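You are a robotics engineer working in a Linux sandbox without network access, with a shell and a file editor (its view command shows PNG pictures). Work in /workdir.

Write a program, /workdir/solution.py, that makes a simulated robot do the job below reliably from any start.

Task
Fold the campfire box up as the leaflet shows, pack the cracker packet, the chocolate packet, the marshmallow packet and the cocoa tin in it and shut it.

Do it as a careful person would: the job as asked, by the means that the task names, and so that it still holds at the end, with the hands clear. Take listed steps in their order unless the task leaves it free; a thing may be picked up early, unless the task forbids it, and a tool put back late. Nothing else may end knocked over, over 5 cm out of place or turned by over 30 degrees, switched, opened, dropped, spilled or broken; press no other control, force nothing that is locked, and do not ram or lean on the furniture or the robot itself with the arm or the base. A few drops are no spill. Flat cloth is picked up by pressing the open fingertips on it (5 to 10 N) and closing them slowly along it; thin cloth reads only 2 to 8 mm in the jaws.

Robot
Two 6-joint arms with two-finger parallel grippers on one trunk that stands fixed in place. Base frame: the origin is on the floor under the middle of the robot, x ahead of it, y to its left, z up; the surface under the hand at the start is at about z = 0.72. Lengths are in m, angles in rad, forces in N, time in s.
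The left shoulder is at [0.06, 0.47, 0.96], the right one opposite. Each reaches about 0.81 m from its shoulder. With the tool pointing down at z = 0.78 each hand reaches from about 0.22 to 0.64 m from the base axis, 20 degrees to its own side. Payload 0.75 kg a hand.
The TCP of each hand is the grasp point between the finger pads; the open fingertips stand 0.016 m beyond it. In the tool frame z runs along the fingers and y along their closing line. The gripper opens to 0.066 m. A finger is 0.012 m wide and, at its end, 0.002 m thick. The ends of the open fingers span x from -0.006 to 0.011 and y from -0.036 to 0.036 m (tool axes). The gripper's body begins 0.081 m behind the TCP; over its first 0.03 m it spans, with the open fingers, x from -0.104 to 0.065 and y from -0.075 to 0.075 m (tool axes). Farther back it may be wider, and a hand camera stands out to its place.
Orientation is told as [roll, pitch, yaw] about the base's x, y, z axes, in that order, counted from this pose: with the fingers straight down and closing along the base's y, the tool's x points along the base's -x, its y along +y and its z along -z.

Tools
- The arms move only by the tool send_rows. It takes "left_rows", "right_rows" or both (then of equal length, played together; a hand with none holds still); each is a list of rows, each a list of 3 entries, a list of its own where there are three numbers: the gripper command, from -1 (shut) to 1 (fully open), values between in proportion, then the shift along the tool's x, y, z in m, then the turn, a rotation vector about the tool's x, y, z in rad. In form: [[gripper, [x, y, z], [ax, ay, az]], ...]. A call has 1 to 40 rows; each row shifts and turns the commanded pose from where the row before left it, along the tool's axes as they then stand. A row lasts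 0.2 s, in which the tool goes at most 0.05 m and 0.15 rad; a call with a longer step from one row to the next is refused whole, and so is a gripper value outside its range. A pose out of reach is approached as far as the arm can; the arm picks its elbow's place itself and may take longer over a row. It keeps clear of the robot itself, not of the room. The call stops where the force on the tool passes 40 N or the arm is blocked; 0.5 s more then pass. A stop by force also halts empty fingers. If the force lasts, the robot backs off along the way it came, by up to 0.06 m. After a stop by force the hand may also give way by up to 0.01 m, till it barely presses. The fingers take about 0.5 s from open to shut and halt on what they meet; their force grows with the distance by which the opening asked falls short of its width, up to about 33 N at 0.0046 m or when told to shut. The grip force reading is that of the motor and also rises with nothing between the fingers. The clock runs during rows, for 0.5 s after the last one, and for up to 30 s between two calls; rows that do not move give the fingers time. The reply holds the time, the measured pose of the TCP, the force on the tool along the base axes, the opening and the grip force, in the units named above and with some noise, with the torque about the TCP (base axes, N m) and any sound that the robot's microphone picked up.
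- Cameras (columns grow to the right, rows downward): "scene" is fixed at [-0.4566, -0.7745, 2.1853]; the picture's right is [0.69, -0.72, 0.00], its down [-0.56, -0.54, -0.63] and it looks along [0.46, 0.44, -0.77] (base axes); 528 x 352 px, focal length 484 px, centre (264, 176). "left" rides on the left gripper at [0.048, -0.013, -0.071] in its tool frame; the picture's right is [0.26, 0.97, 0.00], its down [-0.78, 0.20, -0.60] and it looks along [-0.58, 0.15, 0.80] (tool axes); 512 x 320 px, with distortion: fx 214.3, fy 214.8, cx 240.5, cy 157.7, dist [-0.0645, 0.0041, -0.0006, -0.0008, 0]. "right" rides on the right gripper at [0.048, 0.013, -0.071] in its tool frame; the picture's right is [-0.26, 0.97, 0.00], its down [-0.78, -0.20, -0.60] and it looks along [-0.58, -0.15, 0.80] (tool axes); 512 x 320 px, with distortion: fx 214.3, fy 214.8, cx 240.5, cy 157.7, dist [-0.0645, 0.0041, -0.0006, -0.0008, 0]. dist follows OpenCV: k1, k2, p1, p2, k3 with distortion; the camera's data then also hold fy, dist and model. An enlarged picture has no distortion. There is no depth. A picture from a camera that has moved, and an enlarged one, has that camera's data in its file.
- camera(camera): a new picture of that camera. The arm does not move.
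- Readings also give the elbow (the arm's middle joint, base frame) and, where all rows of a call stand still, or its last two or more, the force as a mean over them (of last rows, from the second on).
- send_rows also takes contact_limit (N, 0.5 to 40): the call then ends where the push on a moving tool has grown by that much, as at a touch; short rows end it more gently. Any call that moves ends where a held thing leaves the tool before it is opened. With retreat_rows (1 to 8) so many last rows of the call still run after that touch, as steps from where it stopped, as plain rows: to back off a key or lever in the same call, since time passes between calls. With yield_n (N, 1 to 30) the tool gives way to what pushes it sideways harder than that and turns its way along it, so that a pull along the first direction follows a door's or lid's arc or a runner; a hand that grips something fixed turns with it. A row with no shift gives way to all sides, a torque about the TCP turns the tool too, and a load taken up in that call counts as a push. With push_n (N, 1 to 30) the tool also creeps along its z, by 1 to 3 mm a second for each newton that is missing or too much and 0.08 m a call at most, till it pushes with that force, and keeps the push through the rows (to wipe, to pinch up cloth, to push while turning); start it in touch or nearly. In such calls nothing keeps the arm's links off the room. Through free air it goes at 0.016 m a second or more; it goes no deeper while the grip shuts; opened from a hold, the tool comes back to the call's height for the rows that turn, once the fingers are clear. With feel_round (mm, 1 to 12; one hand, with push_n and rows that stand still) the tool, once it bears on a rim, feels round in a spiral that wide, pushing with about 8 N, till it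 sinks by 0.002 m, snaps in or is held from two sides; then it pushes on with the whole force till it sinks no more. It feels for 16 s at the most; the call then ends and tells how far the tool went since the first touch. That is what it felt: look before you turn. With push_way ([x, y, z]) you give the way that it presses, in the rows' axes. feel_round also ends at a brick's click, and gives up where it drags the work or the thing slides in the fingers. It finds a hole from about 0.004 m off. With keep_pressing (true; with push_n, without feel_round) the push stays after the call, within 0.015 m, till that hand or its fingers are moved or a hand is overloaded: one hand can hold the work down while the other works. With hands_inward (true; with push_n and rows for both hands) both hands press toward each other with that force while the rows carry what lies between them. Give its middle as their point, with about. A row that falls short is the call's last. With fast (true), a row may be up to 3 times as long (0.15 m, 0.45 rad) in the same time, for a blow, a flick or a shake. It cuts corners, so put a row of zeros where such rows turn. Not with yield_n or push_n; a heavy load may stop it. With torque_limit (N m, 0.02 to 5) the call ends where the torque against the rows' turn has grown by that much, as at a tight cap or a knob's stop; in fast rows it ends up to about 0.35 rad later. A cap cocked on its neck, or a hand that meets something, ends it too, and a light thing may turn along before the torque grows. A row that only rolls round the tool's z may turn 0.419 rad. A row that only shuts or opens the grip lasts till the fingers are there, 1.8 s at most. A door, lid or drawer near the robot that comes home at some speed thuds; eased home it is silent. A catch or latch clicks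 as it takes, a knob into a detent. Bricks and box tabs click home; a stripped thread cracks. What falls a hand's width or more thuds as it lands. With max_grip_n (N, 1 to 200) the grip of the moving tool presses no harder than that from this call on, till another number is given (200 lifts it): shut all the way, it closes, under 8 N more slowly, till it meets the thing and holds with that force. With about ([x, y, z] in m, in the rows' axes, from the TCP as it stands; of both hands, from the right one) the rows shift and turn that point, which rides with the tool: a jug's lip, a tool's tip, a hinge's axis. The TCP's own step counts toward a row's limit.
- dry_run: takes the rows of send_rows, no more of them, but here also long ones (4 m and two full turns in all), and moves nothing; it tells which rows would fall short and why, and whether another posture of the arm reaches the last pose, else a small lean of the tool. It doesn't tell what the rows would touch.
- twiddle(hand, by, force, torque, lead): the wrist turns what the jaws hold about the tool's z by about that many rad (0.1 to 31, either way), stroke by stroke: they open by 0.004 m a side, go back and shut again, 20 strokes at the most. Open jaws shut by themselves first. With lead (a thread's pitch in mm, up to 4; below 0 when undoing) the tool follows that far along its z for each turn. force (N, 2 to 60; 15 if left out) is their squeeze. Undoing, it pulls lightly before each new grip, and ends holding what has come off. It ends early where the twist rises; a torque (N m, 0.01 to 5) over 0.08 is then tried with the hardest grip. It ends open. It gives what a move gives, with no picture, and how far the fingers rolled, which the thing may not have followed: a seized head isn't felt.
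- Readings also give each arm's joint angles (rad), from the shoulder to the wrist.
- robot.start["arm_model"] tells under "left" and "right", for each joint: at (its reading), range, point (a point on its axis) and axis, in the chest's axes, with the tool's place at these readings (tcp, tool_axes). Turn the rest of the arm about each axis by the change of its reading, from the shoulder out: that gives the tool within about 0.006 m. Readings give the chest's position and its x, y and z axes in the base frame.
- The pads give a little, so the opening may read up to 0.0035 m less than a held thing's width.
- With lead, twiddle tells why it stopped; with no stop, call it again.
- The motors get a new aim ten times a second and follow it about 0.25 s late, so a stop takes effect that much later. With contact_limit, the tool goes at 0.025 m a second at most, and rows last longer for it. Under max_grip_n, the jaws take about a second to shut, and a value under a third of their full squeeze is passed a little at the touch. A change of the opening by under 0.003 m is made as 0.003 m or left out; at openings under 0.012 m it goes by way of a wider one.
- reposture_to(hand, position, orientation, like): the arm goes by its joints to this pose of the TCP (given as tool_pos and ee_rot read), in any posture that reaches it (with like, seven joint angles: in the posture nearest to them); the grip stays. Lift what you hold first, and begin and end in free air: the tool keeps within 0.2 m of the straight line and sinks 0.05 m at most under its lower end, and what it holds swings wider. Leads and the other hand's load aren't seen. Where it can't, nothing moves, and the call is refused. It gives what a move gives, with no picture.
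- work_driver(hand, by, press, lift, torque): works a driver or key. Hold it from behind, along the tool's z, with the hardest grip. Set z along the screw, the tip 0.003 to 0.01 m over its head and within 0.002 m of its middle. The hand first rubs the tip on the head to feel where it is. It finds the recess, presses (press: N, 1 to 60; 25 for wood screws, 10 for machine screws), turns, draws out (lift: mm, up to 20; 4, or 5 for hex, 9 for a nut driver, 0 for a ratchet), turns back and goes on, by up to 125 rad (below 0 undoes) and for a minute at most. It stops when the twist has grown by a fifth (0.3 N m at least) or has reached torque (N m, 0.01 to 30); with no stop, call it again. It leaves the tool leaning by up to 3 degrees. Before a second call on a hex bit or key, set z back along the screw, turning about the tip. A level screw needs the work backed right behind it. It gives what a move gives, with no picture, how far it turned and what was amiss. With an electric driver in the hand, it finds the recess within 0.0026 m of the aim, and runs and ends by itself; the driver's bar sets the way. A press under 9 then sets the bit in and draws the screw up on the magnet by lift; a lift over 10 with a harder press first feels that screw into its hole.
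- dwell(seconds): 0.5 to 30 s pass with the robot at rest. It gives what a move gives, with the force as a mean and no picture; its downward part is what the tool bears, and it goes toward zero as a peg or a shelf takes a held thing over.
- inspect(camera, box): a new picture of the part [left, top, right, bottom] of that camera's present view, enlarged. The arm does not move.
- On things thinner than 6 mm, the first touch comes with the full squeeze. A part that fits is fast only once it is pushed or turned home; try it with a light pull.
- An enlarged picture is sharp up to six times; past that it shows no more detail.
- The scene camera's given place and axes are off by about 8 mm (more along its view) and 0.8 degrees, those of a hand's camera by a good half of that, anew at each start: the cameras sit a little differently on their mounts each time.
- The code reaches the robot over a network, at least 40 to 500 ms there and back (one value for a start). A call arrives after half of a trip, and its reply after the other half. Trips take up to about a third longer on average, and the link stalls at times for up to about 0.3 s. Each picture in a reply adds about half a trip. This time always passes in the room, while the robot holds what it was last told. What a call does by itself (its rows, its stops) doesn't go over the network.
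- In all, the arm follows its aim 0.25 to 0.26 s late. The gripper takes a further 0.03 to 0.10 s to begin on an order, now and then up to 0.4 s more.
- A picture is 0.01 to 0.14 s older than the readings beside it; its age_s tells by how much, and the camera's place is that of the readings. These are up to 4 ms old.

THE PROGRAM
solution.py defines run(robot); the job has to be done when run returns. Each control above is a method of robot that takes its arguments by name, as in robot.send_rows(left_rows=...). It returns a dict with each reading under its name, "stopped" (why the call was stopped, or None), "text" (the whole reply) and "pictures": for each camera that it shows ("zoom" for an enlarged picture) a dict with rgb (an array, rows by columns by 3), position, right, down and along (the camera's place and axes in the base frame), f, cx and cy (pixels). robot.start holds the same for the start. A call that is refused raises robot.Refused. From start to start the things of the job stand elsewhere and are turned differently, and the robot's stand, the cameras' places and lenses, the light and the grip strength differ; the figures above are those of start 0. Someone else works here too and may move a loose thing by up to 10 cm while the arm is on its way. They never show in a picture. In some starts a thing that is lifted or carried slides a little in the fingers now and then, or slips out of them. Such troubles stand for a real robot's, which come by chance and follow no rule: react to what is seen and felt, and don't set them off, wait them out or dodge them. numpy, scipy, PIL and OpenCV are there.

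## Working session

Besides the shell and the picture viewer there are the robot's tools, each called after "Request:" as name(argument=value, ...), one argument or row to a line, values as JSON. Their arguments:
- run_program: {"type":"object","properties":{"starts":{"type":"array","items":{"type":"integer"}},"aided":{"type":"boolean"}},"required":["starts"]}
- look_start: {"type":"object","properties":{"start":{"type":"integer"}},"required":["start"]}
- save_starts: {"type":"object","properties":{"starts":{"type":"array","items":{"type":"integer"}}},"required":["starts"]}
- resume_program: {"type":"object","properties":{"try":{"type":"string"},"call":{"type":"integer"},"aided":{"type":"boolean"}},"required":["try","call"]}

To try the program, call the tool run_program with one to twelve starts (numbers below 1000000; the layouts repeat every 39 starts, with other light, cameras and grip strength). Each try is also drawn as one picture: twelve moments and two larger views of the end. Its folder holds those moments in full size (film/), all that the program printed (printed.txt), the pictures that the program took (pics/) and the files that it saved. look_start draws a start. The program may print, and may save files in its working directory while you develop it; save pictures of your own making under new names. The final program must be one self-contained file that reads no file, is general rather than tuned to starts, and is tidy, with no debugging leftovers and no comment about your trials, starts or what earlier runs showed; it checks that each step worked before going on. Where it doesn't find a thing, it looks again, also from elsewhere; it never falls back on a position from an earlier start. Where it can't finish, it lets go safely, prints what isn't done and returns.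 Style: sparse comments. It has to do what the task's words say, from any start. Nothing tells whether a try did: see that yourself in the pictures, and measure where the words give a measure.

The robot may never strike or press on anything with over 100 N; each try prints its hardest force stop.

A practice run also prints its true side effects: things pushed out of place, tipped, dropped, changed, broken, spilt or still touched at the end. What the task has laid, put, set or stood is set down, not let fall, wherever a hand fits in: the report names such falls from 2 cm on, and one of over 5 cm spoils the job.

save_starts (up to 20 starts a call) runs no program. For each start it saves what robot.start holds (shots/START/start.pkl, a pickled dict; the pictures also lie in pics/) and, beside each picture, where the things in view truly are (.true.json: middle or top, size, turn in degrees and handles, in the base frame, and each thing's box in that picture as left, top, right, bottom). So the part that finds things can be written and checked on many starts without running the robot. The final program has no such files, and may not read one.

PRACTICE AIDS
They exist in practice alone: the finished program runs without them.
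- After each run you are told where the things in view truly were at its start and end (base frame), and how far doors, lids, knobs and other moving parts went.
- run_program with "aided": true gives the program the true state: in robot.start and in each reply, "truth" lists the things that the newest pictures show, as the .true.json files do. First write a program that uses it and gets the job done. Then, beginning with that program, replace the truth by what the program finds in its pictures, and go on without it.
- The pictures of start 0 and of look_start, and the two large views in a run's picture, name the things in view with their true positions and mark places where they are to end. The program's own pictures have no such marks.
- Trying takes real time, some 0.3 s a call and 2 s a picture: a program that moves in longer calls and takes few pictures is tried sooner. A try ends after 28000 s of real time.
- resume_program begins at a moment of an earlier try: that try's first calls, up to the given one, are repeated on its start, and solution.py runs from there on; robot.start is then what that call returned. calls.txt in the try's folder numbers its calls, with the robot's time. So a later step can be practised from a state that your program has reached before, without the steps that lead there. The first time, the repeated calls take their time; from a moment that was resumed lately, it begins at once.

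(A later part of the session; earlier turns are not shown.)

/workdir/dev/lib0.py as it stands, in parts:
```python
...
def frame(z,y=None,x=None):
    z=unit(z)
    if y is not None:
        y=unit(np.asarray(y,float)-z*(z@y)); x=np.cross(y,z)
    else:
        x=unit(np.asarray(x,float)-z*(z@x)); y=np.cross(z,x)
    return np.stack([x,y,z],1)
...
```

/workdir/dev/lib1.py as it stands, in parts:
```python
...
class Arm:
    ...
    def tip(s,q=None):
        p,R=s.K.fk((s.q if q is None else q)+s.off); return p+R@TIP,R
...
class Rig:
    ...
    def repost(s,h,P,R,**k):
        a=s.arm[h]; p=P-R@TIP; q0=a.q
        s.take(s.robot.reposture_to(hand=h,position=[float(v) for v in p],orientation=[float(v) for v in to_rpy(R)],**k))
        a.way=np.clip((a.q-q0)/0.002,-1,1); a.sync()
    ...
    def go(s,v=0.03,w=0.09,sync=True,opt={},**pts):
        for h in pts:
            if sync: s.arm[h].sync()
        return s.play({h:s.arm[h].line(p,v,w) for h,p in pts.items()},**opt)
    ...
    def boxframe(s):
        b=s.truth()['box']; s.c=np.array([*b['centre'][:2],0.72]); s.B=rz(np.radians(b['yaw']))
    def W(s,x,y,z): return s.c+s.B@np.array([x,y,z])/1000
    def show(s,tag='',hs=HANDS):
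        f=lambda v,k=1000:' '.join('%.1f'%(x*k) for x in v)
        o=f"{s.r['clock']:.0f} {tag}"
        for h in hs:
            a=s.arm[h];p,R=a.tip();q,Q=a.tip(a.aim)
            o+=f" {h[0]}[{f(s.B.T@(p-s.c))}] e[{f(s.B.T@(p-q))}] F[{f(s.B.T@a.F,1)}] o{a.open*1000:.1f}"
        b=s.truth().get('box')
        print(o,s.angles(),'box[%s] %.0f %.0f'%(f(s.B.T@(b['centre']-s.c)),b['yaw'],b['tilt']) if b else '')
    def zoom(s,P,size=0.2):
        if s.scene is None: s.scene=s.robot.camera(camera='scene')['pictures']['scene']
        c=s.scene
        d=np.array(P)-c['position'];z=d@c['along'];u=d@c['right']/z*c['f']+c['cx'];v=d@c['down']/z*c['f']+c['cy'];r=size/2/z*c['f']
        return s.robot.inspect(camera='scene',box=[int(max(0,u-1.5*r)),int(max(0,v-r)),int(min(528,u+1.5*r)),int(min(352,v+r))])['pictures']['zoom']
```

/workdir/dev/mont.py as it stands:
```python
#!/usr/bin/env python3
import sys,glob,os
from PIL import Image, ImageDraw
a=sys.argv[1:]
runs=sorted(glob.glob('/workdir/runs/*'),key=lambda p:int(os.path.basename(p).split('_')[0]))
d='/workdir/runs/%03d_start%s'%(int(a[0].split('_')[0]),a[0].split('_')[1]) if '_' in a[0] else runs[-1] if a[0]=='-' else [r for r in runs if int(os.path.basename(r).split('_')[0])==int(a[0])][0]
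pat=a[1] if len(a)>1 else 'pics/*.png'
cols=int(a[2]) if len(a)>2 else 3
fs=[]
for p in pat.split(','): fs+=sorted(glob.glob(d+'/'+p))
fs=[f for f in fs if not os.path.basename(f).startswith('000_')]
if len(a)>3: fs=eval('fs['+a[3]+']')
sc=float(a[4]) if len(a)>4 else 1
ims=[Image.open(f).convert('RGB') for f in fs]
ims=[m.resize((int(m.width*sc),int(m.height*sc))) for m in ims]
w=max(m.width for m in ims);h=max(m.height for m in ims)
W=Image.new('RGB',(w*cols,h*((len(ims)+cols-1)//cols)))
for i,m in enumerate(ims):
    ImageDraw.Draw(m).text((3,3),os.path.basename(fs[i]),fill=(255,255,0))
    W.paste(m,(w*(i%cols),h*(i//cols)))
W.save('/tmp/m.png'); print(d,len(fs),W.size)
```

Request:
run_program(
  starts=[13],
  aided=true,
)

```text
start 13: the program ran to its end; ended at 89 s after 43 calls; force stops 0; side effects: campfire is still touched; picture: runs/015_start13/film.png
truly, at the start (base frame, m): campfire box middle [0.466, 0.004, 0.721], turned -3.0 degrees; cracker packet middle [0.642, -0.325, 0.734], turned 53.0 degrees; campfire box inside top [0.466, 0.006, 0.723], turned -3.0 degrees; chocolate packet middle [0.383, -0.306, 0.729], turned -78.0 degrees; marshmallow packet middle [0.656, 0.338, 0.734], turned -101.0 degrees; cocoa tin middle [0.354, 0.445, 0.734], turned -46.0 degrees; campfire box left front ear middle [0.344, -0.102, 0.721], turned to -0.0 degrees (shut 90.0, open 0.0); campfire box inner wall middle [0.457, -0.164, 0.721], turned to -0.0 degrees (shut 90.0, open 0.0); campfire box wall top middle [0.459, -0.136, 0.721], turned to -0.0 degrees (shut 90.0, open 0.0); campfire box front wall middle [0.46, -0.107, 0.721], turned to -0.0 degrees (shut 90.0, open 0.0); campfire box left back ear middle [0.356, 0.122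, 0.721], turned to 0.0 degrees (shut 90.0, open 0.0); campfire box left side middle [0.35, 0.01, 0.721], turned to 0.0 degrees (shut 90.0, open 0.0); campfire box left lid wing middle [0.372, 0.231, 0.721], turned to 0.0 degrees (shut 90.0, open 0.0); campfire box right front ear middle [0.577, -0.114, 0.721], turned to -0.0 degrees (shut 90.0, open 0.0); campfire box back wall middle [0.472, 0.116, 0.721], turned to -0.0 degrees (shut 90.0, open 0.0); campfire box lid middle [0.478, 0.222, 0.721], turned to 0.0 degrees (shut 90.0, open 0.0)
truly, at the end (base frame, m): campfire box middle [0.471, 0.007, 0.721], turned -4.0 degrees; cracker packet middle [0.642, -0.325, 0.734], turned 53.0 degrees; campfire box inside top [0.471, 0.009, 0.723], turned -4.0 degrees; chocolate packet middle [0.383, -0.306, 0.729], turned -78.0 degrees; marshmallow packet middle [0.656, 0.338, 0.734], turned -101.0 degrees; cocoa tin middle [0.354, 0.445, 0.734], turned -46.0 degrees; campfire box front wall middle [0.463, -0.104, 0.722], turned to 0.0 degrees (shut 90.0, open 0.0); campfire box left side middle [0.355, 0.015, 0.722], turned to 0.1 degrees (shut 90.0, open 0.0); campfire box wall top middle [0.461, -0.133, 0.722], turned to -0.0 degrees (shut 90.0, open 0.0); campfire box right front ear middle [0.58, -0.113, 0.722], turned to 0.0 degrees (shut 90.0, open 0.0); campfire box inner wall middle [0.459, -0.16, 0.722], turned to -0.0 degrees (shut 90.0, open 0.0); campfire box right side middle [0.588, -0.001, 0.722], turned to 0.0 degrees (shut 90.0, open 0.0); campfire box left back ear middle [0.363, 0.126, 0.722], turned to 0.0 degrees (shut 90.0, open 0.0); campfire box left front ear middle [0.347, -0.097, 0.722], turned to 0.0 degrees (shut 90.0, open 0.0); campfire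 box back wall middle [0.479, 0.119, 0.721], turned to -0.0 degrees (shut 90.0, open 0.0); campfire box right back ear middle [0.595, 0.11, 0.722], turned to 0.0 degrees (shut 90.0, open 0.0)
truly, parts that move: campfire box left front ear turns from 90 (shut) to 0 (open) degrees: -0 at the start, -0 to -0 on the way, 0 at the end; campfire box inner wall turns from 90 (shut) to 0 (open) degrees: -0 at the start, -0 to -0 on the way, -0 at the end; campfire box wall top turns from 90 (shut) to 0 (open) degrees: -0 at the start, -0 to -0 on the way, -0 at the end; campfire box front wall turns from 90 (shut) to 0 (open) degrees: -0 at the start, -0 to -0 on the way, 0 at the end; campfire box left back ear turns from 90 (shut) to 0 (open) degrees: 0 at the start, 0 to 0 on the way, 0 at the end; campfire box left side turns from 90 (shut) to 0 (open) degrees: 0 at the start, 0 to 0.1 on the way, 0.1 at the end; campfire box left lid wing turns from 90 (shut) to 0 (open) degrees: 0 at the start, 0 to 0 on the way, 0 at the end; campfire box right front ear turns from 90 (shut) to 0 (open) degrees: -0 at the start, -0 to -0 on the way, 0 at the end
box[0.0 0.0 1.0] -3 0
15 down5 l[-159.8 28.1 5.5] e[0.2 -1.9 0.5] F[0.5 -0.6 2.5] o0.0  box[1.0 0.1 1.0] -3 0
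16 down0 l[-159.9 28.6 0.7] e[0.1 -1.4 0.7] F[-3.4 5.3 3.4] o0.0  box[1.0 0.1 1.0] -3 0
17 down-3 l[-159.9 28.4 -1.6] e[0.1 -1.6 1.4] F[-2.7 6.0 4.9] o0.0  box[0.9 1.1 1.0] -3 0
18 down-5 l[-159.8 28.3 -1.6] e[0.2 -1.7 3.4] F[-5.9 8.3 9.8] o0.0  box[0.9 1.1 1.0] -3 0
19 slide l[-158.0 26.5 -1.8] e[-6.0 -3.5 2.8] F[-7.5 11.2 9.3] o0.0  box[0.9 1.1 1.0] -3 0
20 slide l[-156.1 24.4 -1.7] e[-10.1 -5.6 2.9] F[-10.3 12.1 13.3] o0.0  box[0.9 1.1 1.0] -3 0
22 slide l[-153.4 22.5 -1.8] e[-11.4 -7.5 2.8] F[-8.6 7.8 7.5] o0.0  box[0.9 1.1 1.0] -3 0
22 slide l[-150.2 21.5 -1.8] e[-12.2 -8.5 2.8] F[-9.7 8.4 10.0] o0.0  box[0.9 1.1 1.0] -3 0
24 slide l[-146.7 20.7 -1.9] e[-12.7 -9.3 2.7] F[-10.5 7.6 9.1] o0.0  box[0.9 1.1 1.0] -3 0
24 slide l[-142.2 20.0 -1.8] e[-12.2 -10.0 2.8] F[-6.7 7.2 8.1] o0.0  box[0.9 1.1 1.0] -3 0
26 arc5 l[-132.5 25.6 -1.3] e[-3.1 -4.4 -1.2] F[0.8 -5.8 -5.9] o0.0  box[3.9 2.2 2.0] -4 0
26 arc10 l[-127.1 26.2 4.6] e[1.8 -3.8 1.3] F[4.0 -5.6 -5.3] o0.0  box[3.9 2.2 1.0] -4 0
27 arc15 l[-128.0 27.4 6.4] e[0.2 -2.6 -0.4] F[1.5 -2.0 -4.5] o0.0  box[3.9 2.2 1.0] -4 0
28 arc20 l[-127.0 27.6 9.8] e[0.2 -2.4 -0.3] F[2.6 -2.1 -5.5] o0.0  box[3.9 2.2 1.0] -4 0
30 arc30 l[-124.8 28.7 16.4] e[-0.4 -1.3 -0.0] F[-0.1 -0.0 -5.2] o0.0  box[3.9 2.2 1.0] -4 0
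31 arc45 l[-119.2 28.3 24.0] e[-0.9 -1.7 -0.7] F[0.1 -0.1 -6.0] o0.0  box[3.9 2.2 1.0] -4 0
32 arc60 l[-110.0 28.9 30.4] e[0.5 -1.1 -0.7] F[0.4 -1.1 -5.6] o0.0  box[3.9 2.2 1.0] -4 0
33 arc75 l[-100.7 28.6 36.4] e[0.6 -1.4 1.4] F[-3.9 6.7 1.6] o0.0  box[3.9 2.2 1.0] -4 0
34 arc90 l[-90.7 28.5 37.2] e[0.8 -1.5 0.8] F[-5.3 6.3 1.6] o0.0  box[3.9 2.2 1.0] -4 0
38 rel l[-150.4 30.3 38.7] e[-0.4 0.3 -1.3] F[4.2 -7.7 -5.5] o0.0  box[3.9 2.2 1.0] -4 0
41 push l[-69.9 30.1 30.4] e[0.1 0.1 2.0] F[-4.5 6.2 2.7] o0.0  box[3.9 2.2 1.0] -4 0
44 rel l[-150.1 30.4 31.9] e[-0.1 0.4 -3.1] F[4.6 -8.3 -4.6] o0.0  box[3.9 2.2 1.0] -4 0
47 push l[-54.5 30.9 24.9] e[0.5 0.9 1.5] F[-4.7 7.0 2.6] o0.0  box[3.9 2.2 1.0] -4 0
51 rel l[-149.9 29.0 35.1] e[0.1 -1.0 0.1] F[4.0 -9.1 -4.8] o0.0  box[3.9 2.2 1.0] -4 0
54 push l[-45.7 29.6 13.9] e[-0.7 -0.4 0.5] F[-4.5 6.9 2.6] o0.0  box[3.9 2.2 1.0] -4 0
58 rel l[-149.7 30.7 33.5] e[0.3 0.7 -1.5] F[4.5 -8.6 -5.5] o0.0  box[3.9 2.2 1.0] -4 0
89 dw l[-150.3 30.2 37.6] e[-0.3 0.2 2.6] F[2.4 -4.8 -3.4] o0.0 r[37.7 -66.8 7.4] e[8.7 4.3 10.4] F[-1.4 -1.9 9.0] o0.0  box[3.9 2.2 1.0] -4 0
```

```bash
cd /workdir; head -12 runs/015_start13/printed.txt; python dev/mont.py 15 'pics/*zoom.png' 3 :6 0.9; ls runs/015_start13/pics
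```

```text
8 above l[-159.7 29.3 26.9] e[0.3 -0.7 1.9] F[1.6 -0.7 3.2] o0.0 r[29.3 -70.9 23.5] e[-0.7 -0.9 -1.5] F[-7.2 -6.0 2.9] o0.0  box[0.0 0.0 1.0] -3 0
9 down15 r[32.7 -69.3 17.5] e[2.7 0.7 2.5] F[-1.6 -0.2 2.0] o0.0  box[0.0 0.0 1.0] -3 0
10 down10 r[31.2 -70.6 11.4] e[1.2 -0.6 1.4] F[-6.9 -6.9 3.9] o0.0  box[0.0 0.0 1.0] -3 0
11 down5 r[35.0 -68.3 9.4] e[5.0 1.7 4.4] F[0.1 -0.1 2.1] o0.0  box[0.0 0.0 1.0] -3 0
12 down0 r[35.7 -68.2 7.6] e[5.7 1.8 7.6] F[-2.5 -4.0 6.6] o0.0  box[0.9 1.1 1.0] -3 0
13 down-3 r[36.3 -67.5 7.3] e[6.3 2.5 10.3] F[-8.9 -8.2 11.5] o0.0  box[0.9 1.1 1.0] -3 0
14 down10 l[-161.7 29.6 9.8] e[-1.7 -0.4 -0.2] F[-1.8 2.4 3.5] o0.0  box[0.0 0.0 1.0] -3 0
15 down5 l[-159.8 28.1 5.5] e[0.2 -1.9 0.5] F[0.5 -0.6 2.5] o0.0  box[1.0 0.1 1.0] -3 0
16 down0 l[-159.9 28.6 0.7] e[0.1 -1.4 0.7] F[-3.4 5.3 3.4] o0.0  box[1.0 0.1 1.0] -3 0
17 down-3 l[-159.9 28.4 -1.6] e[0.1 -1.6 1.4] F[-2.7 6.0 4.9] o0.0  box[0.9 1.1 1.0] -3 0
18 down-5 l[-159.8 28.3 -1.6] e[0.2 -1.7 3.4] F[-5.9 8.3 9.8] o0.0  box[0.9 1.1 1.0] -3 0
19 slide l[-158.0 26.5 -1.8] e[-6.0 -3.5 2.8] F[-7.5 11.2 9.3] o0.0  box[0.9 1.1 1.0] -3 0
/workdir/runs/015_start13 6 (1425, 632)
000_left.json
000_left.png
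000_right.json
000_right.png
000_scene.json
000_scene.png
025_zoom.json
025_zoom.png
031_zoom.json
031_zoom.png
038_zoom.json
038_zoom.png
042_zoom.json
042_zoom.png
046_zoom.json
046_zoom.png
050_zoom.json
050_zoom.png
```

View /tmp/m.png

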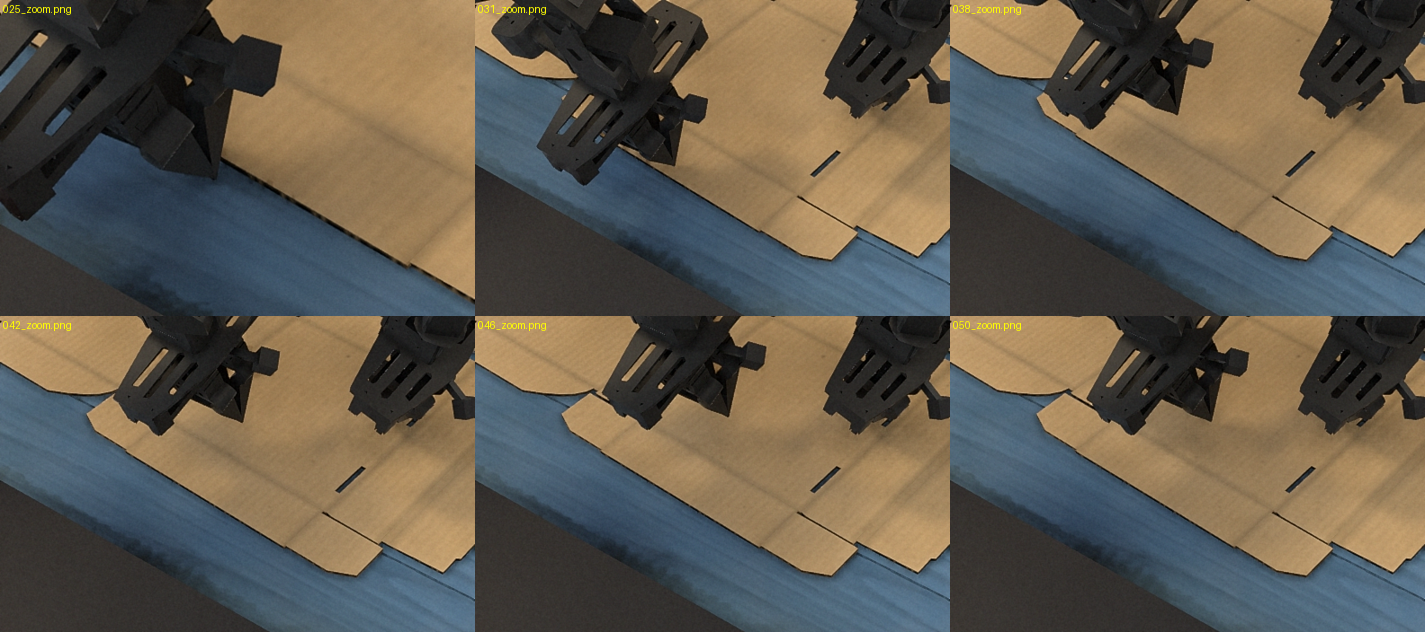

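```bash
cd /workdir
cat > solution.py <<'E'
import sys,os; sys.path.insert(0,'/workdir/dev')
from lib1 import *
def run(robot):
    var=int(os.getcwd().split('start')[-1])//39
    g=Rig(robot); g.boxframe(); W=g.W; B=g.B; L=g.arm['left']; Z=[0,0,0]
    Rh=B@frame([0.1,0.35,-1],x=[0,-1,0])
    t=np.radians([20,40,45,25][var]); grip=[-1,-1,1,-1][var]
    Rs=B@frame([np.sin(t),0,-np.cos(t)],x=[0,-1,0]) if var<3 else B@frame([np.sin(t),0,-np.cos(t)],x=[-1,0,0])
    o=np.zeros(3)
    if grip>0:
        y=Rs[:,1]*np.sign(Rs[2,1]); o=0.034*y
    V=lambda x,y,z:W(x,y,z)+o
    g.go(left=[(None,None,grip)]*3,right=[(None,None,-1)]*3)
    g.repost('left',V(-160,30,120),Rs);g.repost('right',W(30,-70,100),Rh)
    g.go(right=[(W(30,-70,25),Rh)],left=[(V(-160,30,25),Rs)],v=0.02); print(L.q)
    g.go(right=[(W(30,-70,-5),Rh)],v=0.005); g.show('hold',['right'])
    g.boxframe()
    g.go(left=[(V(-165,30,-15),Rs)],v=0.005,opt=dict(contact_limit=4))
    z0=(L.tip()[0][2]-o[2]-0.72)*1000; print('z0',z0,'o',B.T@o)
    g.go(left=[(V(-165,30,z0+12),Rs)],v=0.005)
    g.go(left=[(V(-165,30,z0+5),Rs)],v=0.005)
    g.go(left=[(V(-160,30,z0),Rs)],v=0.003);g.show('low',['left'])
    for x in (-145,-138,-132,-126):
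        g.go(left=[(V(x,30,z0-0.5),Rs)],v=0.004,sync=False); g.show('slide',['left'])
    g.zoom(W(-130,10,10),0.12)
    for z in (2,4,7,10,15,20):
        g.go(left=[(V(-126+z*.2,30,z0+z),Rs)],v=0.002,sync=False); g.show(f'up{z}',['left'])
    g.zoom(W(-100,0,20),0.25)
E
```

```text
(no output)
```

Request:
run_program(
  starts=[13,52,91,130],
  aided=true,
)

```text
start 13: the program ran to its end; ended at 28 s after 21 calls; force stops 0; side effects: campfire is still touched; picture: runs/016_start13/film.png
truly, at the start (base frame, m): campfire box middle [0.466, 0.004, 0.721], turned -3.0 degrees; cracker packet middle [0.642, -0.325, 0.734], turned 53.0 degrees; campfire box inside top [0.466, 0.006, 0.723], turned -3.0 degrees; chocolate packet middle [0.383, -0.306, 0.729], turned -78.0 degrees; marshmallow packet middle [0.656, 0.338, 0.734], turned -101.0 degrees; cocoa tin middle [0.354, 0.445, 0.734], turned -46.0 degrees; campfire box left front ear middle [0.344, -0.102, 0.721], turned to -0.0 degrees (shut 90.0, open 0.0); campfire box inner wall middle [0.457, -0.164, 0.721], turned to -0.0 degrees (shut 90.0, open 0.0); campfire box wall top middle [0.459, -0.136, 0.721], turned to -0.0 degrees (shut 90.0, open 0.0); campfire box front wall middle [0.46, -0.107, 0.721], turned to -0.0 degrees (shut 90.0, open 0.0); campfire box left back ear middle [0.356, 0.122, 0.721], turned to 0.0 degrees (shut 90.0, open 0.0); campfire box left side middle [0.35, 0.01, 0.721], turned to 0.0 degrees (shut 90.0, open 0.0); campfire box left lid wing middle [0.372, 0.231, 0.721], turned to 0.0 degrees (shut 90.0, open 0.0); campfire box right front ear middle [0.577, -0.114, 0.721], turned to -0.0 degrees (shut 90.0, open 0.0); campfire box back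 wall middle [0.472, 0.116, 0.721], turned to -0.0 degrees (shut 90.0, open 0.0); campfire box lid middle [0.478, 0.222, 0.721], turned to 0.0 degrees (shut 90.0, open 0.0)
truly, at the end (base frame, m): campfire box middle [0.48, 0.009, 0.722], turned -4.0 degrees; cracker packet middle [0.642, -0.325, 0.734], turned 53.0 degrees; campfire box inside top [0.48, 0.011, 0.723], turned -4.0 degrees; chocolate packet middle [0.383, -0.306, 0.729], turned -78.0 degrees; marshmallow packet middle [0.656, 0.338, 0.734], turned -101.0 degrees; cocoa tin middle [0.354, 0.445, 0.734], turned -46.0 degrees; campfire box left side middle [0.364, 0.018, 0.721], turned to -0.0 degrees (shut 90.0, open 0.0); campfire box front wall middle [0.472, -0.102, 0.722], turned to 0.0 degrees (shut 90.0, open 0.0); campfire box wall top middle [0.47, -0.13, 0.722], turned to -0.0 degrees (shut 90.0, open 0.0); campfire box inner wall middle [0.467, -0.158, 0.722], turned to -0.0 degrees (shut 90.0, open 0.0); campfire box left back ear middle [0.372, 0.129, 0.722], turned to 0.0 degrees (shut 90.0, open 0.0); campfire box right front ear middle [0.588, -0.112, 0.722], turned to 0.0 degrees (shut 90.0, open 0.0); campfire box right side middle [0.596, 0.001, 0.722], turned to 0.0 degrees (shut 90.0, open 0.0); campfire box left front ear middle [0.355, -0.094, 0.722], turned to 0.0 degrees (shut 90.0, open 0.0); campfire box back wall middle [0.489, 0.121, 0.721], turned to -0.0 degrees (shut 90.0, open 0.0); campfire box right back ear middle [0.605, 0.112, 0.722], turned to 0.0 degrees (shut 90.0, open 0.0)
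truly, parts that move: campfire box left front ear turns from 90 (shut) to 0 (open) degrees: -0 at the start, -0 to -0 on the way, 0 at the end; campfire box inner wall turns from 90 (shut) to 0 (open) degrees: -0 at the start, -0 to -0 on the way, -0 at the end; campfire box wall top turns from 90 (shut) to 0 (open) degrees: -0 at the start, -0 to -0 on the way, -0 at the end; campfire box front wall turns from 90 (shut) to 0 (open) degrees: -0 at the start, -0 to -0 on the way, 0 at the end; campfire box left back ear turns from 90 (shut) to 0 (open) degrees: 0 at the start, 0 to 0 on the way, 0 at the end; campfire box left side turns from 90 (shut) to 0 (open) degrees: 0 at the start, 0 to 0 on the way, -0 at the end; campfire box left lid wing turns from 90 (shut) to 0 (open) degrees: 0 at the start, 0 to 0 on the way, 0 at the end; campfire box right front ear turns from 90 (shut) to 0 (open) degrees: -0 at the start, -0 to 0.1 on the way, 0 at the end
[ 1.17848476  0.69388308  1.62103818 -0.4745881   0.72782983  3.04214801]
10 hold r[34.8 -66.8 7.3] e[4.8 3.2 12.3] F[-8.7 -8.1 14.6] o0.0  box[3.8 4.2 1.0] -3 0
  NOTE ["stopped in row 8 (left hand): the force on the tool changed by as much as was asked; the commanded pose now lies on the row's line, as far along as the tool got"]
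z0 -1.6999516427282924 o [0. 0. 0.]
16 low l[-156.6 28.0 -0.3] e[3.4 -2.0 1.4] F[-2.5 4.3 3.6] o0.0  box[0.0 0.0 1.0] -3 0
18 slide l[-144.4 28.8 -1.5] e[0.6 -1.2 0.7] F[-2.6 5.2 4.1] o0.0  box[0.0 0.0 2.0] -3 0
19 slide l[-136.8 30.0 -1.4] e[1.2 -0.0 0.8] F[-2.7 5.8 3.3] o0.0  box[0.0 0.0 2.0] -3 0
20 slide l[-131.9 28.0 -1.3] e[0.1 -2.0 0.9] F[-4.6 6.6 2.6] o0.0  box[4.0 0.2 2.0] -3 0
21 slide l[-127.5 27.6 -1.6] e[-1.5 -2.4 0.6] F[-4.9 6.1 2.6] o0.0  box[8.9 1.5 2.0] -4 0
22 up2 l[-126.2 28.4 -0.4] e[-0.6 -1.6 -0.7] F[0.3 0.4 -5.5] o0.0  box[9.9 1.5 1.0] -4 0
23 up4 l[-123.7 28.3 2.7] e[1.5 -1.7 0.4] F[1.3 -2.6 -6.5] o0.0  box[9.9 1.5 2.0] -4 0
24 up7 l[-123.1 28.4 5.4] e[1.5 -1.6 0.1] F[-0.1 -0.9 -6.1] o0.0  box[9.9 1.5 2.0] -4 0
25 up10 l[-122.0 27.8 9.0] e[2.0 -2.2 0.7] F[1.1 -3.2 -5.7] o0.0  box[9.9 1.5 2.0] -4 0
27 up15 l[-121.3 28.3 13.4] e[1.7 -1.7 0.1] F[0.7 -3.0 -5.6] o0.0  box[9.9 1.5 2.0] -4 0
28 up20 l[-120.5 28.4 18.7] e[1.5 -1.6 0.4] F[0.0 -2.2 -5.1] o0.0  box[9.9 1.5 2.0] -4 0

start 52: the program ran to its end; ended at 27 s after 21 calls; force stops 0; side effects: campfire is still touched; picture: runs/016_start52/film.png
truly, at the start (base frame, m): campfire box middle [0.466, 0.004, 0.721], turned -3.0 degrees; cracker packet middle [0.642, -0.325, 0.734], turned 53.0 degrees; campfire box inside top [0.466, 0.006, 0.723], turned -3.0 degrees; chocolate packet middle [0.383, -0.306, 0.729], turned -78.0 degrees; marshmallow packet middle [0.656, 0.338, 0.734], turned -101.0 degrees; cocoa tin middle [0.354, 0.445, 0.734], turned -46.0 degrees; campfire box left lid wing middle [0.372, 0.231, 0.721], turned to 0.0 degrees (shut 90.0, open 0.0); campfire box lid middle [0.478, 0.222, 0.721], turned to 0.0 degrees (shut 90.0, open 0.0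); campfire box left back ear middle [0.356, 0.122, 0.721], turned to 0.0 degrees (shut 90.0, open 0.0); campfire box back wall middle [0.472, 0.116, 0.721], turned to -0.0 degrees (shut 90.0, open 0.0); campfire box lid flap middle [0.484, 0.324, 0.721], turned to 0.0 degrees (shut 90.0, open 0.0); campfire box left front ear middle [0.344, -0.102, 0.721], turned to -0.0 degrees (shut 90.0, open 0.0); campfire box right lid wing middle [0.585, 0.22, 0.721], turned to 0.0 degrees (shut 90.0, open 0.0); campfire box left side middle [0.35, 0.01, 0.721], turned to 0.0 degrees (shut 90.0, open 0.0); campfire box wall top middle [0.459, -0.136, 0.721], turned to -0.0 degrees (shut 90.0, open 0.0); campfire box right back ear middle [0.589, 0.109, 0.721], turned to 0.0 degrees (shut 90.0, open 0.0)
truly, at the end (base frame, m): campfire box middle [0.472, 0.01, 0.721], turned -3.0 degrees; cracker packet middle [0.642, -0.325, 0.734], turned 53.0 degrees; campfire box inside top [0.472, 0.012, 0.723], turned -3.0 degrees; chocolate packet middle [0.383, -0.306, 0.729], turned -78.0 degrees; marshmallow packet middle [0.656, 0.338, 0.734], turned -101.0 degrees; cocoa tin middle [0.354, 0.445, 0.734], turned -46.0 degrees; campfire box front wall middle [0.467, -0.102, 0.722], turned to 0.0 degrees (shut 90.0, open 0.0); campfire box left side middle [0.355, 0.015, 0.722], turned to 0.0 degrees (shut 90.0, open 0.0); campfire box wall top middle [0.465, -0.13, 0.722], turned to -0.0 degrees (shut 90.0, open 0.0); campfire box left back ear middle [0.36, 0.126, 0.722], turned to 0.0 degrees (shut 90.0, open 0.0); campfire box inner wall middle [0.464, -0.158, 0.722], turned to -0.0 degrees (shut 90.0, open 0.0); campfire box right front ear middle [0.583, -0.108, 0.722], turned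 to 0.0 degrees (shut 90.0, open 0.0); campfire box right side middle [0.588, 0.005, 0.722], turned to 0.0 degrees (shut 90.0, open 0.0); campfire box left front ear middle [0.35, -0.097, 0.722], turned to 0.0 degrees (shut 90.0, open 0.0); campfire box back wall middle [0.477, 0.122, 0.722], turned to -0.0 degrees (shut 90.0, open 0.0); campfire box left lid wing middle [0.375, 0.236, 0.722], turned to 0.0 degrees (shut 90.0, open 0.0)
truly, parts that move: campfire box left lid wing turns from 90 (shut) to 0 (open) degrees: 0 at the start, 0 to 0 on the way, 0 at the end; campfire box lid turns from 90 (shut) to 0 (open) degrees: 0 at the start, 0 to 0 on the way, 0 at the end; campfire box left back ear turns from 90 (shut) to 0 (open) degrees: 0 at the start, 0 to 0 on the way, 0 at the end; campfire box back wall turns from 90 (shut) to 0 (open) degrees: -0 at the start, -0 to -0 on the way, -0 at the end; campfire box lid flap turns from 90 (shut) to 0 (open) degrees: 0 at the start, 0 to 0 on the way, 0 at the end; campfire box left front ear turns from 90 (shut) to 0 (open) degrees: -0 at the start, -0 to -0 on the way, 0 at the end; campfire box right lid wing turns from 90 (shut) to 0 (open) degrees: 0 at the start, 0 to 0 on the way, 0 at the end; campfire box left side turns from 90 (shut) to 0 (open) degrees: 0 at the start, 0 to 0 on the way, 0 at the end
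[ 1.31385598  0.73142077  1.71994992  2.07861187 -0.77521044  0.51979409]
11 hold r[33.4 -67.4 7.1] e[3.4 2.6 12.1] F[-7.9 -7.6 15.5] o0.0  box[3.7 5.2 2.0] -3 0
  NOTE ["left hand out of reach, approached as far as the arm can: row 2 (row 2: the arm would meet the robot's body; short by 0.003 m and 0.0 rad)"]
z0 19.9624491274919 o [0. 0. 0.]
  NOTE ["left hand out of reach, approached as far as the arm can: row 1 (row 1: the arm would meet the robot's body; short by 0.014 m and 0.017 rad)"]
  NOTE ["left hand out of reach, approached as far as the arm can: row 1 (row 1: the arm would meet the robot's body; short by 0.004 m and 0.0 rad)"]
15 low l[-160.6 31.0 16.4] e[-0.6 1.0 -3.6] F[1.3 -3.0 -2.3] o0.0  box[1.0 0.1 1.0] -3 0
16 slide l[-145.6 33.3 11.5] e[-0.6 3.3 -8.0] F[-2.9 4.7 3.6] o0.0  box[1.0 0.1 1.0] -3 0
18 slide l[-138.1 33.0 11.7] e[-0.1 3.0 -7.8] F[-2.0 4.9 3.5] o0.0  box[1.0 0.1 1.0] -3 0
19 slide l[-133.7 31.5 11.4] e[-1.7 1.5 -8.1] F[-2.5 4.5 3.9] o0.0  box[0.9 1.1 1.0] -3 0
20 slide l[-126.8 32.2 12.0] e[-0.8 2.2 -7.5] F[-3.7 5.2 2.9] o0.0  box[0.9 1.1 1.0] -3 0
21 up2 l[-125.8 31.7 13.4] e[-0.2 1.7 -8.6] F[2.2 -4.7 -5.8] o0.0  box[0.9 1.1 1.0] -3 0
22 up4 l[-126.2 32.4 14.4] e[-1.0 2.4 -9.6] F[1.8 -3.5 -5.9] o0.0  box[0.9 1.1 1.0] -3 0
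23 up7 l[-125.6 31.3 18.3] e[-1.0 1.3 -8.7] F[2.1 -5.1 -6.6] o0.0  box[0.9 1.1 1.0] -3 0
24 up10 l[-125.4 31.3 20.6] e[-1.4 1.3 -9.4] F[2.3 -4.9 -7.0] o0.0  box[0.9 1.1 1.0] -3 0
25 up15 l[-125.4 30.7 25.5] e[-2.4 0.7 -9.5] F[2.3 -4.4 -5.3] o0.0  box[0.9 1.1 1.0] -3 0
26 up20 l[-123.8 31.2 29.8] e[-1.8 1.2 -10.2] F[2.8 -4.1 -5.9] o0.0  box[1.9 1.1 1.0] -3 0

start 91: the program ran to its end; ended at 31 s after 21 calls; force stops 0; side effects: campfire is still touched; picture: runs/016_start91/film.png
truly, at the start (base frame, m): campfire box middle [0.466, 0.004, 0.721], turned -3.0 degrees; cracker packet middle [0.642, -0.325, 0.734], turned 53.0 degrees; campfire box inside top [0.466, 0.006, 0.723], turned -3.0 degrees; chocolate packet middle [0.383, -0.305, 0.729], turned -78.0 degrees; marshmallow packet middle [0.656, 0.338, 0.734], turned -101.0 degrees; cocoa tin middle [0.354, 0.445, 0.734], turned -46.0 degrees; campfire box left back ear middle [0.356, 0.122, 0.721], turned to 0.0 degrees (shut 90.0, open 0.0); campfire box left front ear middle [0.344, -0.102, 0.721], turned to -0.0 degrees (shut 90.0, open 0.0); campfire box left lid wing middle [0.372, 0.231, 0.721], turned to 0.0 degrees (shut 90.0, open 0.0); campfire box left side middle [0.35, 0.011, 0.721], turned to 0.0 degrees (shut 90.0, open 0.0); campfire box front wall middle [0.46, -0.107, 0.721], turned to -0.0 degrees (shut 90.0, open 0.0); campfire box back wall middle [0.472, 0.116, 0.721], turned to -0.0 degrees (shut 90.0, open 0.0); campfire box wall top middle [0.459, -0.136, 0.721], turned to -0.0 degrees (shut 90.0, open 0.0); campfire box inner wall middle [0.457, -0.164, 0.721], turned to -0.0 degrees (shut 90.0, open 0.0); campfire box lid middle [0.478, 0.222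, 0.721], turned to 0.0 degrees (shut 90.0, open 0.0); campfire box lid flap middle [0.484, 0.324, 0.721], turned to 0.0 degrees (shut 90.0, open 0.0)
truly, at the end (base frame, m): campfire box middle [0.474, 0.008, 0.722], turned -3.0 degrees; cracker packet middle [0.642, -0.325, 0.734], turned 53.0 degrees; campfire box inside top [0.474, 0.01, 0.723], turned -3.0 degrees; chocolate packet middle [0.383, -0.305, 0.729], turned -78.0 degrees; marshmallow packet middle [0.656, 0.338, 0.734], turned -101.0 degrees; cocoa tin middle [0.354, 0.445, 0.734], turned -46.0 degrees; campfire box front wall middle [0.468, -0.104, 0.722], turned to 0.0 degrees (shut 90.0, open 0.0); campfire box left side middle [0.358, 0.015, 0.722], turned to 0.0 degrees (shut 90.0, open 0.0); campfire box wall top middle [0.466, -0.132, 0.722], turned to -0.0 degrees (shut 90.0, open 0.0); campfire box inner wall middle [0.465, -0.16, 0.722], turned to -0.0 degrees (shut 90.0, open 0.0); campfire box left back ear middle [0.364, 0.126, 0.722], turned to 0.0 degrees (shut 90.0, open 0.0); campfire box right front ear middle [0.584, -0.111, 0.722], turned to 0.0 degrees (shut 90.0, open 0.0); campfire box right side middle [0.59, 0.001, 0.722], turned to 0.0 degrees (shut 90.0, open 0.0); campfire box left front ear middle [0.351, -0.098, 0.722], turned to 0.0 degrees (shut 90.0, open 0.0); campfire box back wall middle [0.48, 0.12, 0.721], turned to -0.0 degrees (shut 90.0, open 0.0); campfire box right back ear middle [0.597, 0.113, 0.722], turned to 0.0 degrees (shut 90.0, open 0.0)
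truly, parts that move: campfire box left back ear turns from 90 (shut) to 0 (open) degrees: 0 at the start, 0 to 0 on the way, 0 at the end; campfire box left front ear turns from 90 (shut) to 0 (open) degrees: -0 at the start, -0 to -0 on the way, 0 at the end; campfire box left lid wing turns from 90 (shut) to 0 (open) degrees: 0 at the start, 0 to 0 on the way, 0 at the end; campfire box left side turns from 90 (shut) to 0 (open) degrees: 0 at the start, 0 to 0 on the way, 0 at the end; campfire box front wall turns from 90 (shut) to 0 (open) degrees: -0 at the start, -0 to -0 on the way, 0 at the end; campfire box back wall turns from 90 (shut) to 0 (open) degrees: -0 at the start, -0 to -0 on the way, -0 at the end; campfire box wall top turns from 90 (shut) to 0 (open) degrees: -0 at the start, -0 to -0 on the way, -0 at the end; campfire box inner wall turns from 90 (shut) to 0 (open) degrees: -0 at the start, -0 to -0 on the way, -0 at the end
[ 1.29256976  0.7089719   1.70957406 -1.15241341  0.8196472  -2.59347799]
12 hold r[36.2 -63.7 7.4] e[6.2 6.3 12.4] F[-8.5 -8.3 13.7] o0.0  box[2.8 3.2 2.0] -3 0
  NOTE ["stopped in row 8 (left hand): the force on the tool changed by as much as was asked; the commanded pose now lies on the row's line, as far along as the tool got"]
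z0 1.888203965007662 o [2.40416306e-02 1.03151729e-19 2.40416306e-02]
18 low l[-135.9 30.5 25.6] e[0.0 0.5 -0.3] F[-2.5 6.4 5.5] o65.9  box[0.9 1.1 1.0] -3 0
20 slide l[-129.1 23.2 25.7] e[-8.1 -6.8 0.3] F[-7.1 7.3 9.2] o65.9  box[0.9 1.1 2.0] -3 0
21 slide l[-123.9 22.2 25.5] e[-9.9 -7.8 0.0] F[-7.8 5.5 8.3] o65.9  box[0.9 1.1 2.0] -3 0
22 slide l[-106.6 30.0 25.5] e[1.3 -0.0 0.1] F[-2.7 5.9 4.7] o65.9  box[0.9 1.1 2.0] -3 0
23 slide l[-102.9 28.4 25.5] e[-1.0 -1.6 0.0] F[-2.9 5.9 3.8] o65.9  box[3.9 1.2 1.0] -3 0
24 up2 l[-102.6 28.5 26.1] e[-1.0 -1.5 -1.8] F[-0.7 0.2 -4.8] o65.9  box[4.9 1.3 1.0] -3 0
26 up4 l[-100.8 28.3 29.4] e[0.3 -1.7 -0.6] F[0.8 -3.4 -6.0] o65.9  box[4.9 1.3 2.0] -3 0
27 up7 l[-99.2 27.3 33.5] e[1.4 -2.7 0.6] F[2.9 -7.1 -6.8] o65.9  box[4.9 1.3 2.0] -3 0
28 up10 l[-99.0 28.6 35.2] e[0.9 -1.4 -0.7] F[1.8 -6.6 -6.4] o65.9  box[4.9 1.3 2.0] -3 0
29 up15 l[-98.6 29.8 37.5] e[0.3 -0.3 -3.5] F[2.1 -5.3 -6.4] o65.9  box[4.9 1.3 2.0] -3 0
31 up20 l[-97.8 29.7 43.6] e[0.2 -0.3 -2.3] F[2.9 -6.9 -6.1] o65.9  box[4.9 1.3 2.0] -3 0

start 130: the program ran to its end; ended at 26 s after 21 calls; force stops 0; side effects: campfire is still touched; picture: runs/016_start130/film.png
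truly, at the start (base frame, m): campfire box middle [0.466, 0.004, 0.721], turned -3.0 degrees; cracker packet middle [0.642, -0.325, 0.734], turned 53.0 degrees; campfire box inside top [0.466, 0.006, 0.723], turned -3.0 degrees; chocolate packet middle [0.383, -0.306, 0.729], turned -78.0 degrees; marshmallow packet middle [0.656, 0.338, 0.734], turned -101.0 degrees; cocoa tin middle [0.354, 0.445, 0.734], turned -46.0 degrees; campfire box left front ear middle [0.344, -0.102, 0.721], turned to -0.0 degrees (shut 90.0, open 0.0); campfire box inner wall middle [0.457, -0.164, 0.721], turned to -0.0 degrees (shut 90.0, open 0.0); campfire box wall top middle [0.459, -0.136, 0.721], turned to -0.0 degrees (shut 90.0, open 0.0); campfire box front wall middle [0.46, -0.107, 0.721], turned to -0.0 degrees (shut 90.0, open 0.0); campfire box left side middle [0.35, 0.01, 0.721], turned to 0.0 degrees (shut 90.0, open 0.0); campfire box left lid wing middle [0.372, 0.231, 0.721], turned to 0.0 degrees (shut 90.0, open 0.0); campfire box right front ear middle [0.577, -0.114, 0.721], turned to -0.0 degrees (shut 90.0, open 0.0); campfire box lid middle [0.478, 0.222, 0.721], turned to 0.0 degrees (shut 90.0, open 0.0); campfire box left back ear middle [0.356, 0.122, 0.721], turned to 0.0 degrees (shut 90.0, open 0.0); campfire box back wall middle [0.472, 0.116, 0.721], turned to -0.0 degrees (shut 90.0, open 0.0)
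truly, at the end (base frame, m): campfire box middle [0.473, 0.009, 0.722], turned -3.0 degrees; cracker packet middle [0.642, -0.325, 0.734], turned 53.0 degrees; campfire box inside top [0.473, 0.01, 0.723], turned -3.0 degrees; chocolate packet middle [0.383, -0.306, 0.729], turned -78.0 degrees; marshmallow packet middle [0.656, 0.338, 0.734], turned -101.0 degrees; cocoa tin middle [0.354, 0.445, 0.734], turned -46.0 degrees; campfire box left side middle [0.356, 0.015, 0.721], turned to -0.0 degrees (shut 90.0, open 0.0); campfire box front wall middle [0.467, -0.103, 0.722], turned to 0.0 degrees (shut 90.0, open 0.0); campfire box wall top middle [0.465, -0.131, 0.722], turned to -0.0 degrees (shut 90.0, open 0.0); campfire box inner wall middle [0.464, -0.159, 0.722], turned to -0.0 degrees (shut 90.0, open 0.0); campfire box left back ear middle [0.362, 0.126, 0.722], turned to 0.0 degrees (shut 90.0, open 0.0); campfire box right front ear middle [0.583, -0.11, 0.722], turned to 0.0 degrees (shut 90.0, open 0.0); campfire box right side middle [0.589, 0.002, 0.722], turned to 0.0 degrees (shut 90.0, open 0.0); campfire box left front ear middle [0.35, -0.097, 0.722], turned to 0.0 degrees (shut 90.0, open 0.0); campfire box back wall middle [0.479, 0.12, 0.722], turned to -0.0 degrees (shut 90.0, open 0.0); campfire box right back ear middle [0.595, 0.114, 0.722], turned to 0.0 degrees (shut 90.0, open 0.0)
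truly, parts that move: campfire box left front ear turns from 90 (shut) to 0 (open) degrees: -0 at the start, -0 to -0 on the way, 0 at the end; campfire box inner wall turns from 90 (shut) to 0 (open) degrees: -0 at the start, -0 to -0 on the way, -0 at the end; campfire box wall top turns from 90 (shut) to 0 (open) degrees: -0 at the start, -0 to -0 on the way, -0 at the end; campfire box front wall turns from 90 (shut) to 0 (open) degrees: -0 at the start, -0 to -0 on the way, 0 at the end; campfire box left side turns from 90 (shut) to 0 (open) degrees: 0 at the start, 0 to 0 on the way, -0 at the end; campfire box left lid wing turns from 90 (shut) to 0 (open) degrees: 0 at the start, 0 to 0 on the way, 0 at the end; campfire box right front ear turns from 90 (shut) to 0 (open) degrees: -0 at the start, -0 to -0 on the way, 0 at the end; campfire box lid turns from 90 (shut) to 0 (open) degrees: 0 at the start, 0 to 0 on the way, 0 at the end
[ 1.21666697  0.69615023  1.65543305 -0.63971357  0.71551004  1.63999824]
9 hold r[35.1 -65.5 7.4] e[5.1 4.5 12.4] F[-8.7 -8.7 13.6] o0.0  box[3.8 4.2 2.0] -3 0
  NOTE ["stopped in row 7 (left hand): the force on the tool changed by as much as was asked; the commanded pose now lies on the row's line, as far along as the tool got"]
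z0 2.3901766546697845 o [0. 0. 0.]
15 low l[-159.5 29.7 3.1] e[0.5 -0.3 0.7] F[-3.7 4.3 3.6] o0.0  box[-0.1 1.0 1.0] -3 0
16 slide l[-150.0 26.5 2.3] e[-5.0 -3.5 0.4] F[-5.1 7.5 6.5] o0.0  box[-0.1 1.0 2.0] -3 0
17 slide l[-146.6 24.1 2.3] e[-8.6 -5.9 0.4] F[-4.7 6.4 3.5] o0.0  box[-0.1 1.0 2.0] -3 0
18 slide l[-141.1 23.2 2.2] e[-9.1 -6.8 0.3] F[-6.2 6.4 5.3] o0.0  box[-0.1 1.0 2.0] -3 0
19 slide l[-136.2 22.7 2.2] e[-10.2 -7.3 0.3] F[-7.4 5.6 6.4] o0.0  box[-0.1 1.0 2.0] -3 0
21 up2 l[-127.6 27.9 3.0] e[-2.0 -2.1 -1.4] F[-1.3 0.4 -3.7] o0.0  box[2.9 1.2 2.0] -3 0
22 up4 l[-124.8 29.0 5.1] e[0.4 -1.0 -1.3] F[1.1 -5.0 -5.0] o0.0  box[2.9 1.2 2.0] -3 0
23 up7 l[-123.8 28.2 7.9] e[0.8 -1.8 -1.5] F[1.9 -4.2 -4.9] o0.0  box[2.9 1.2 2.0] -3 0
24 up10 l[-122.8 27.9 10.4] e[1.2 -2.1 -2.0] F[1.8 -2.6 -6.1] o0.0  box[2.9 1.2 2.0] -3 0
25 up15 l[-121.5 27.5 17.2] e[1.5 -2.5 -0.2] F[2.4 -4.2 -6.4] o0.0  box[2.9 1.2 2.0] -3 0
26 up20 l[-121.2 27.8 22.1] e[0.8 -2.2 -0.3] F[1.4 -1.8 -5.4] o0.0  box[2.9 1.2 2.0] -3 0
```

```bash
cd /workdir; ls runs/016_start13/film runs/016_start13/pics; python dev/mont.py 16_13 'film/1*.png' 2 :2 1.0
```

```text
runs/016_start13/film:
00_0s.png
01_0s.png
02_6s.png
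03_6s.png
04_12s.png
05_12s.png
06_18s.png
07_18s.png
08_23s.png
09_23s.png
10_28s.png
11_28s.png

runs/016_start13/pics:
000_left.json
000_left.png
000_right.json
000_right.png
000_scene.json
000_scene.png
017_zoom.json
017_zoom.png
025_zoom.json
025_zoom.png
/workdir/runs/016_start13 2 (1280, 400)
```

View /tmp/m.png

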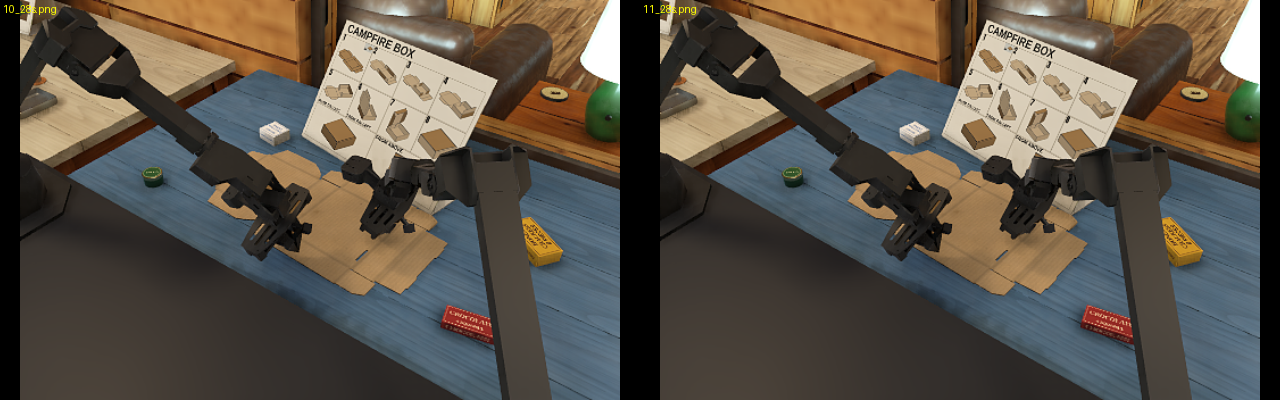

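```bash
cd /workdir; cat > solution.py <<'E'
import sys,os; sys.path.insert(0,'/workdir/dev')
from lib1 import *
def run(robot):
    sys.stdout=open('out.txt','w',buffering=1)
    var=int(os.getcwd().split('start')[-1])//39
    g=Rig(robot); g.boxframe(); W=g.W; B=g.B; L=g.arm['left']; Z=[0,0,0]
    Rh=B@frame([0.1,0.35,-1],x=[0,-1,0])
    t=np.radians([20,20,45][var]); grip=[-1,1,1][var]
    Rs=B@frame([np.sin(t),0,-np.cos(t)],x=[0,-1,0])
    o=np.zeros(3)
    if grip>0:
        y=Rs[:,1]*np.sign(Rs[2,1]); o=0.034*y
    V=lambda x,y,z:W(x,y,z)+o
    g.go(left=[(None,None,grip)]*3,right=[(None,None,-1)]*3)
    g.repost('left',V(-160,40,120),Rs);g.repost('right',W(50,-50,100),Rh)
    g.go(right=[(W(50,-50,25),Rh)],left=[(V(-160,40,25),Rs)],v=0.02); print(L.q)
    g.go(right=[(W(50,-50,-3),Rh)],v=0.005); g.show('hold',['right']); robot.camera(camera='right')
    g.boxframe()
    g.go(left=[(V(-165,40,-15),Rs)],v=0.005,opt=dict(contact_limit=4))
    z0=(L.tip()[0][2]-o[2]-0.72)*1000; print('z0',z0,'o',B.T@o)
    g.go(left=[(V(-165,40,z0+12),Rs)],v=0.005)
    g.go(left=[(V(-165,40,z0+5),Rs)],v=0.005)
    g.go(left=[(V(-160,40,z0),Rs)],v=0.003);g.show('low',['left'])
    for x in (-145,-138,-132,-126):
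        g.go(left=[(V(x,40,z0-0.5),Rs)],v=0.004,sync=False); g.show('slide')
    g.zoom(W(-130,10,10),0.12); robot.camera(camera='left')
    for z in (2,4,7,10,15,20):
        g.go(left=[(V(-126+z*.2,40,z0+z),Rs)],v=0.002,sync=False); g.show(f'up{z}',['left'])
    g.zoom(W(-100,0,20),0.25)
E
```

```text
(no output)
```

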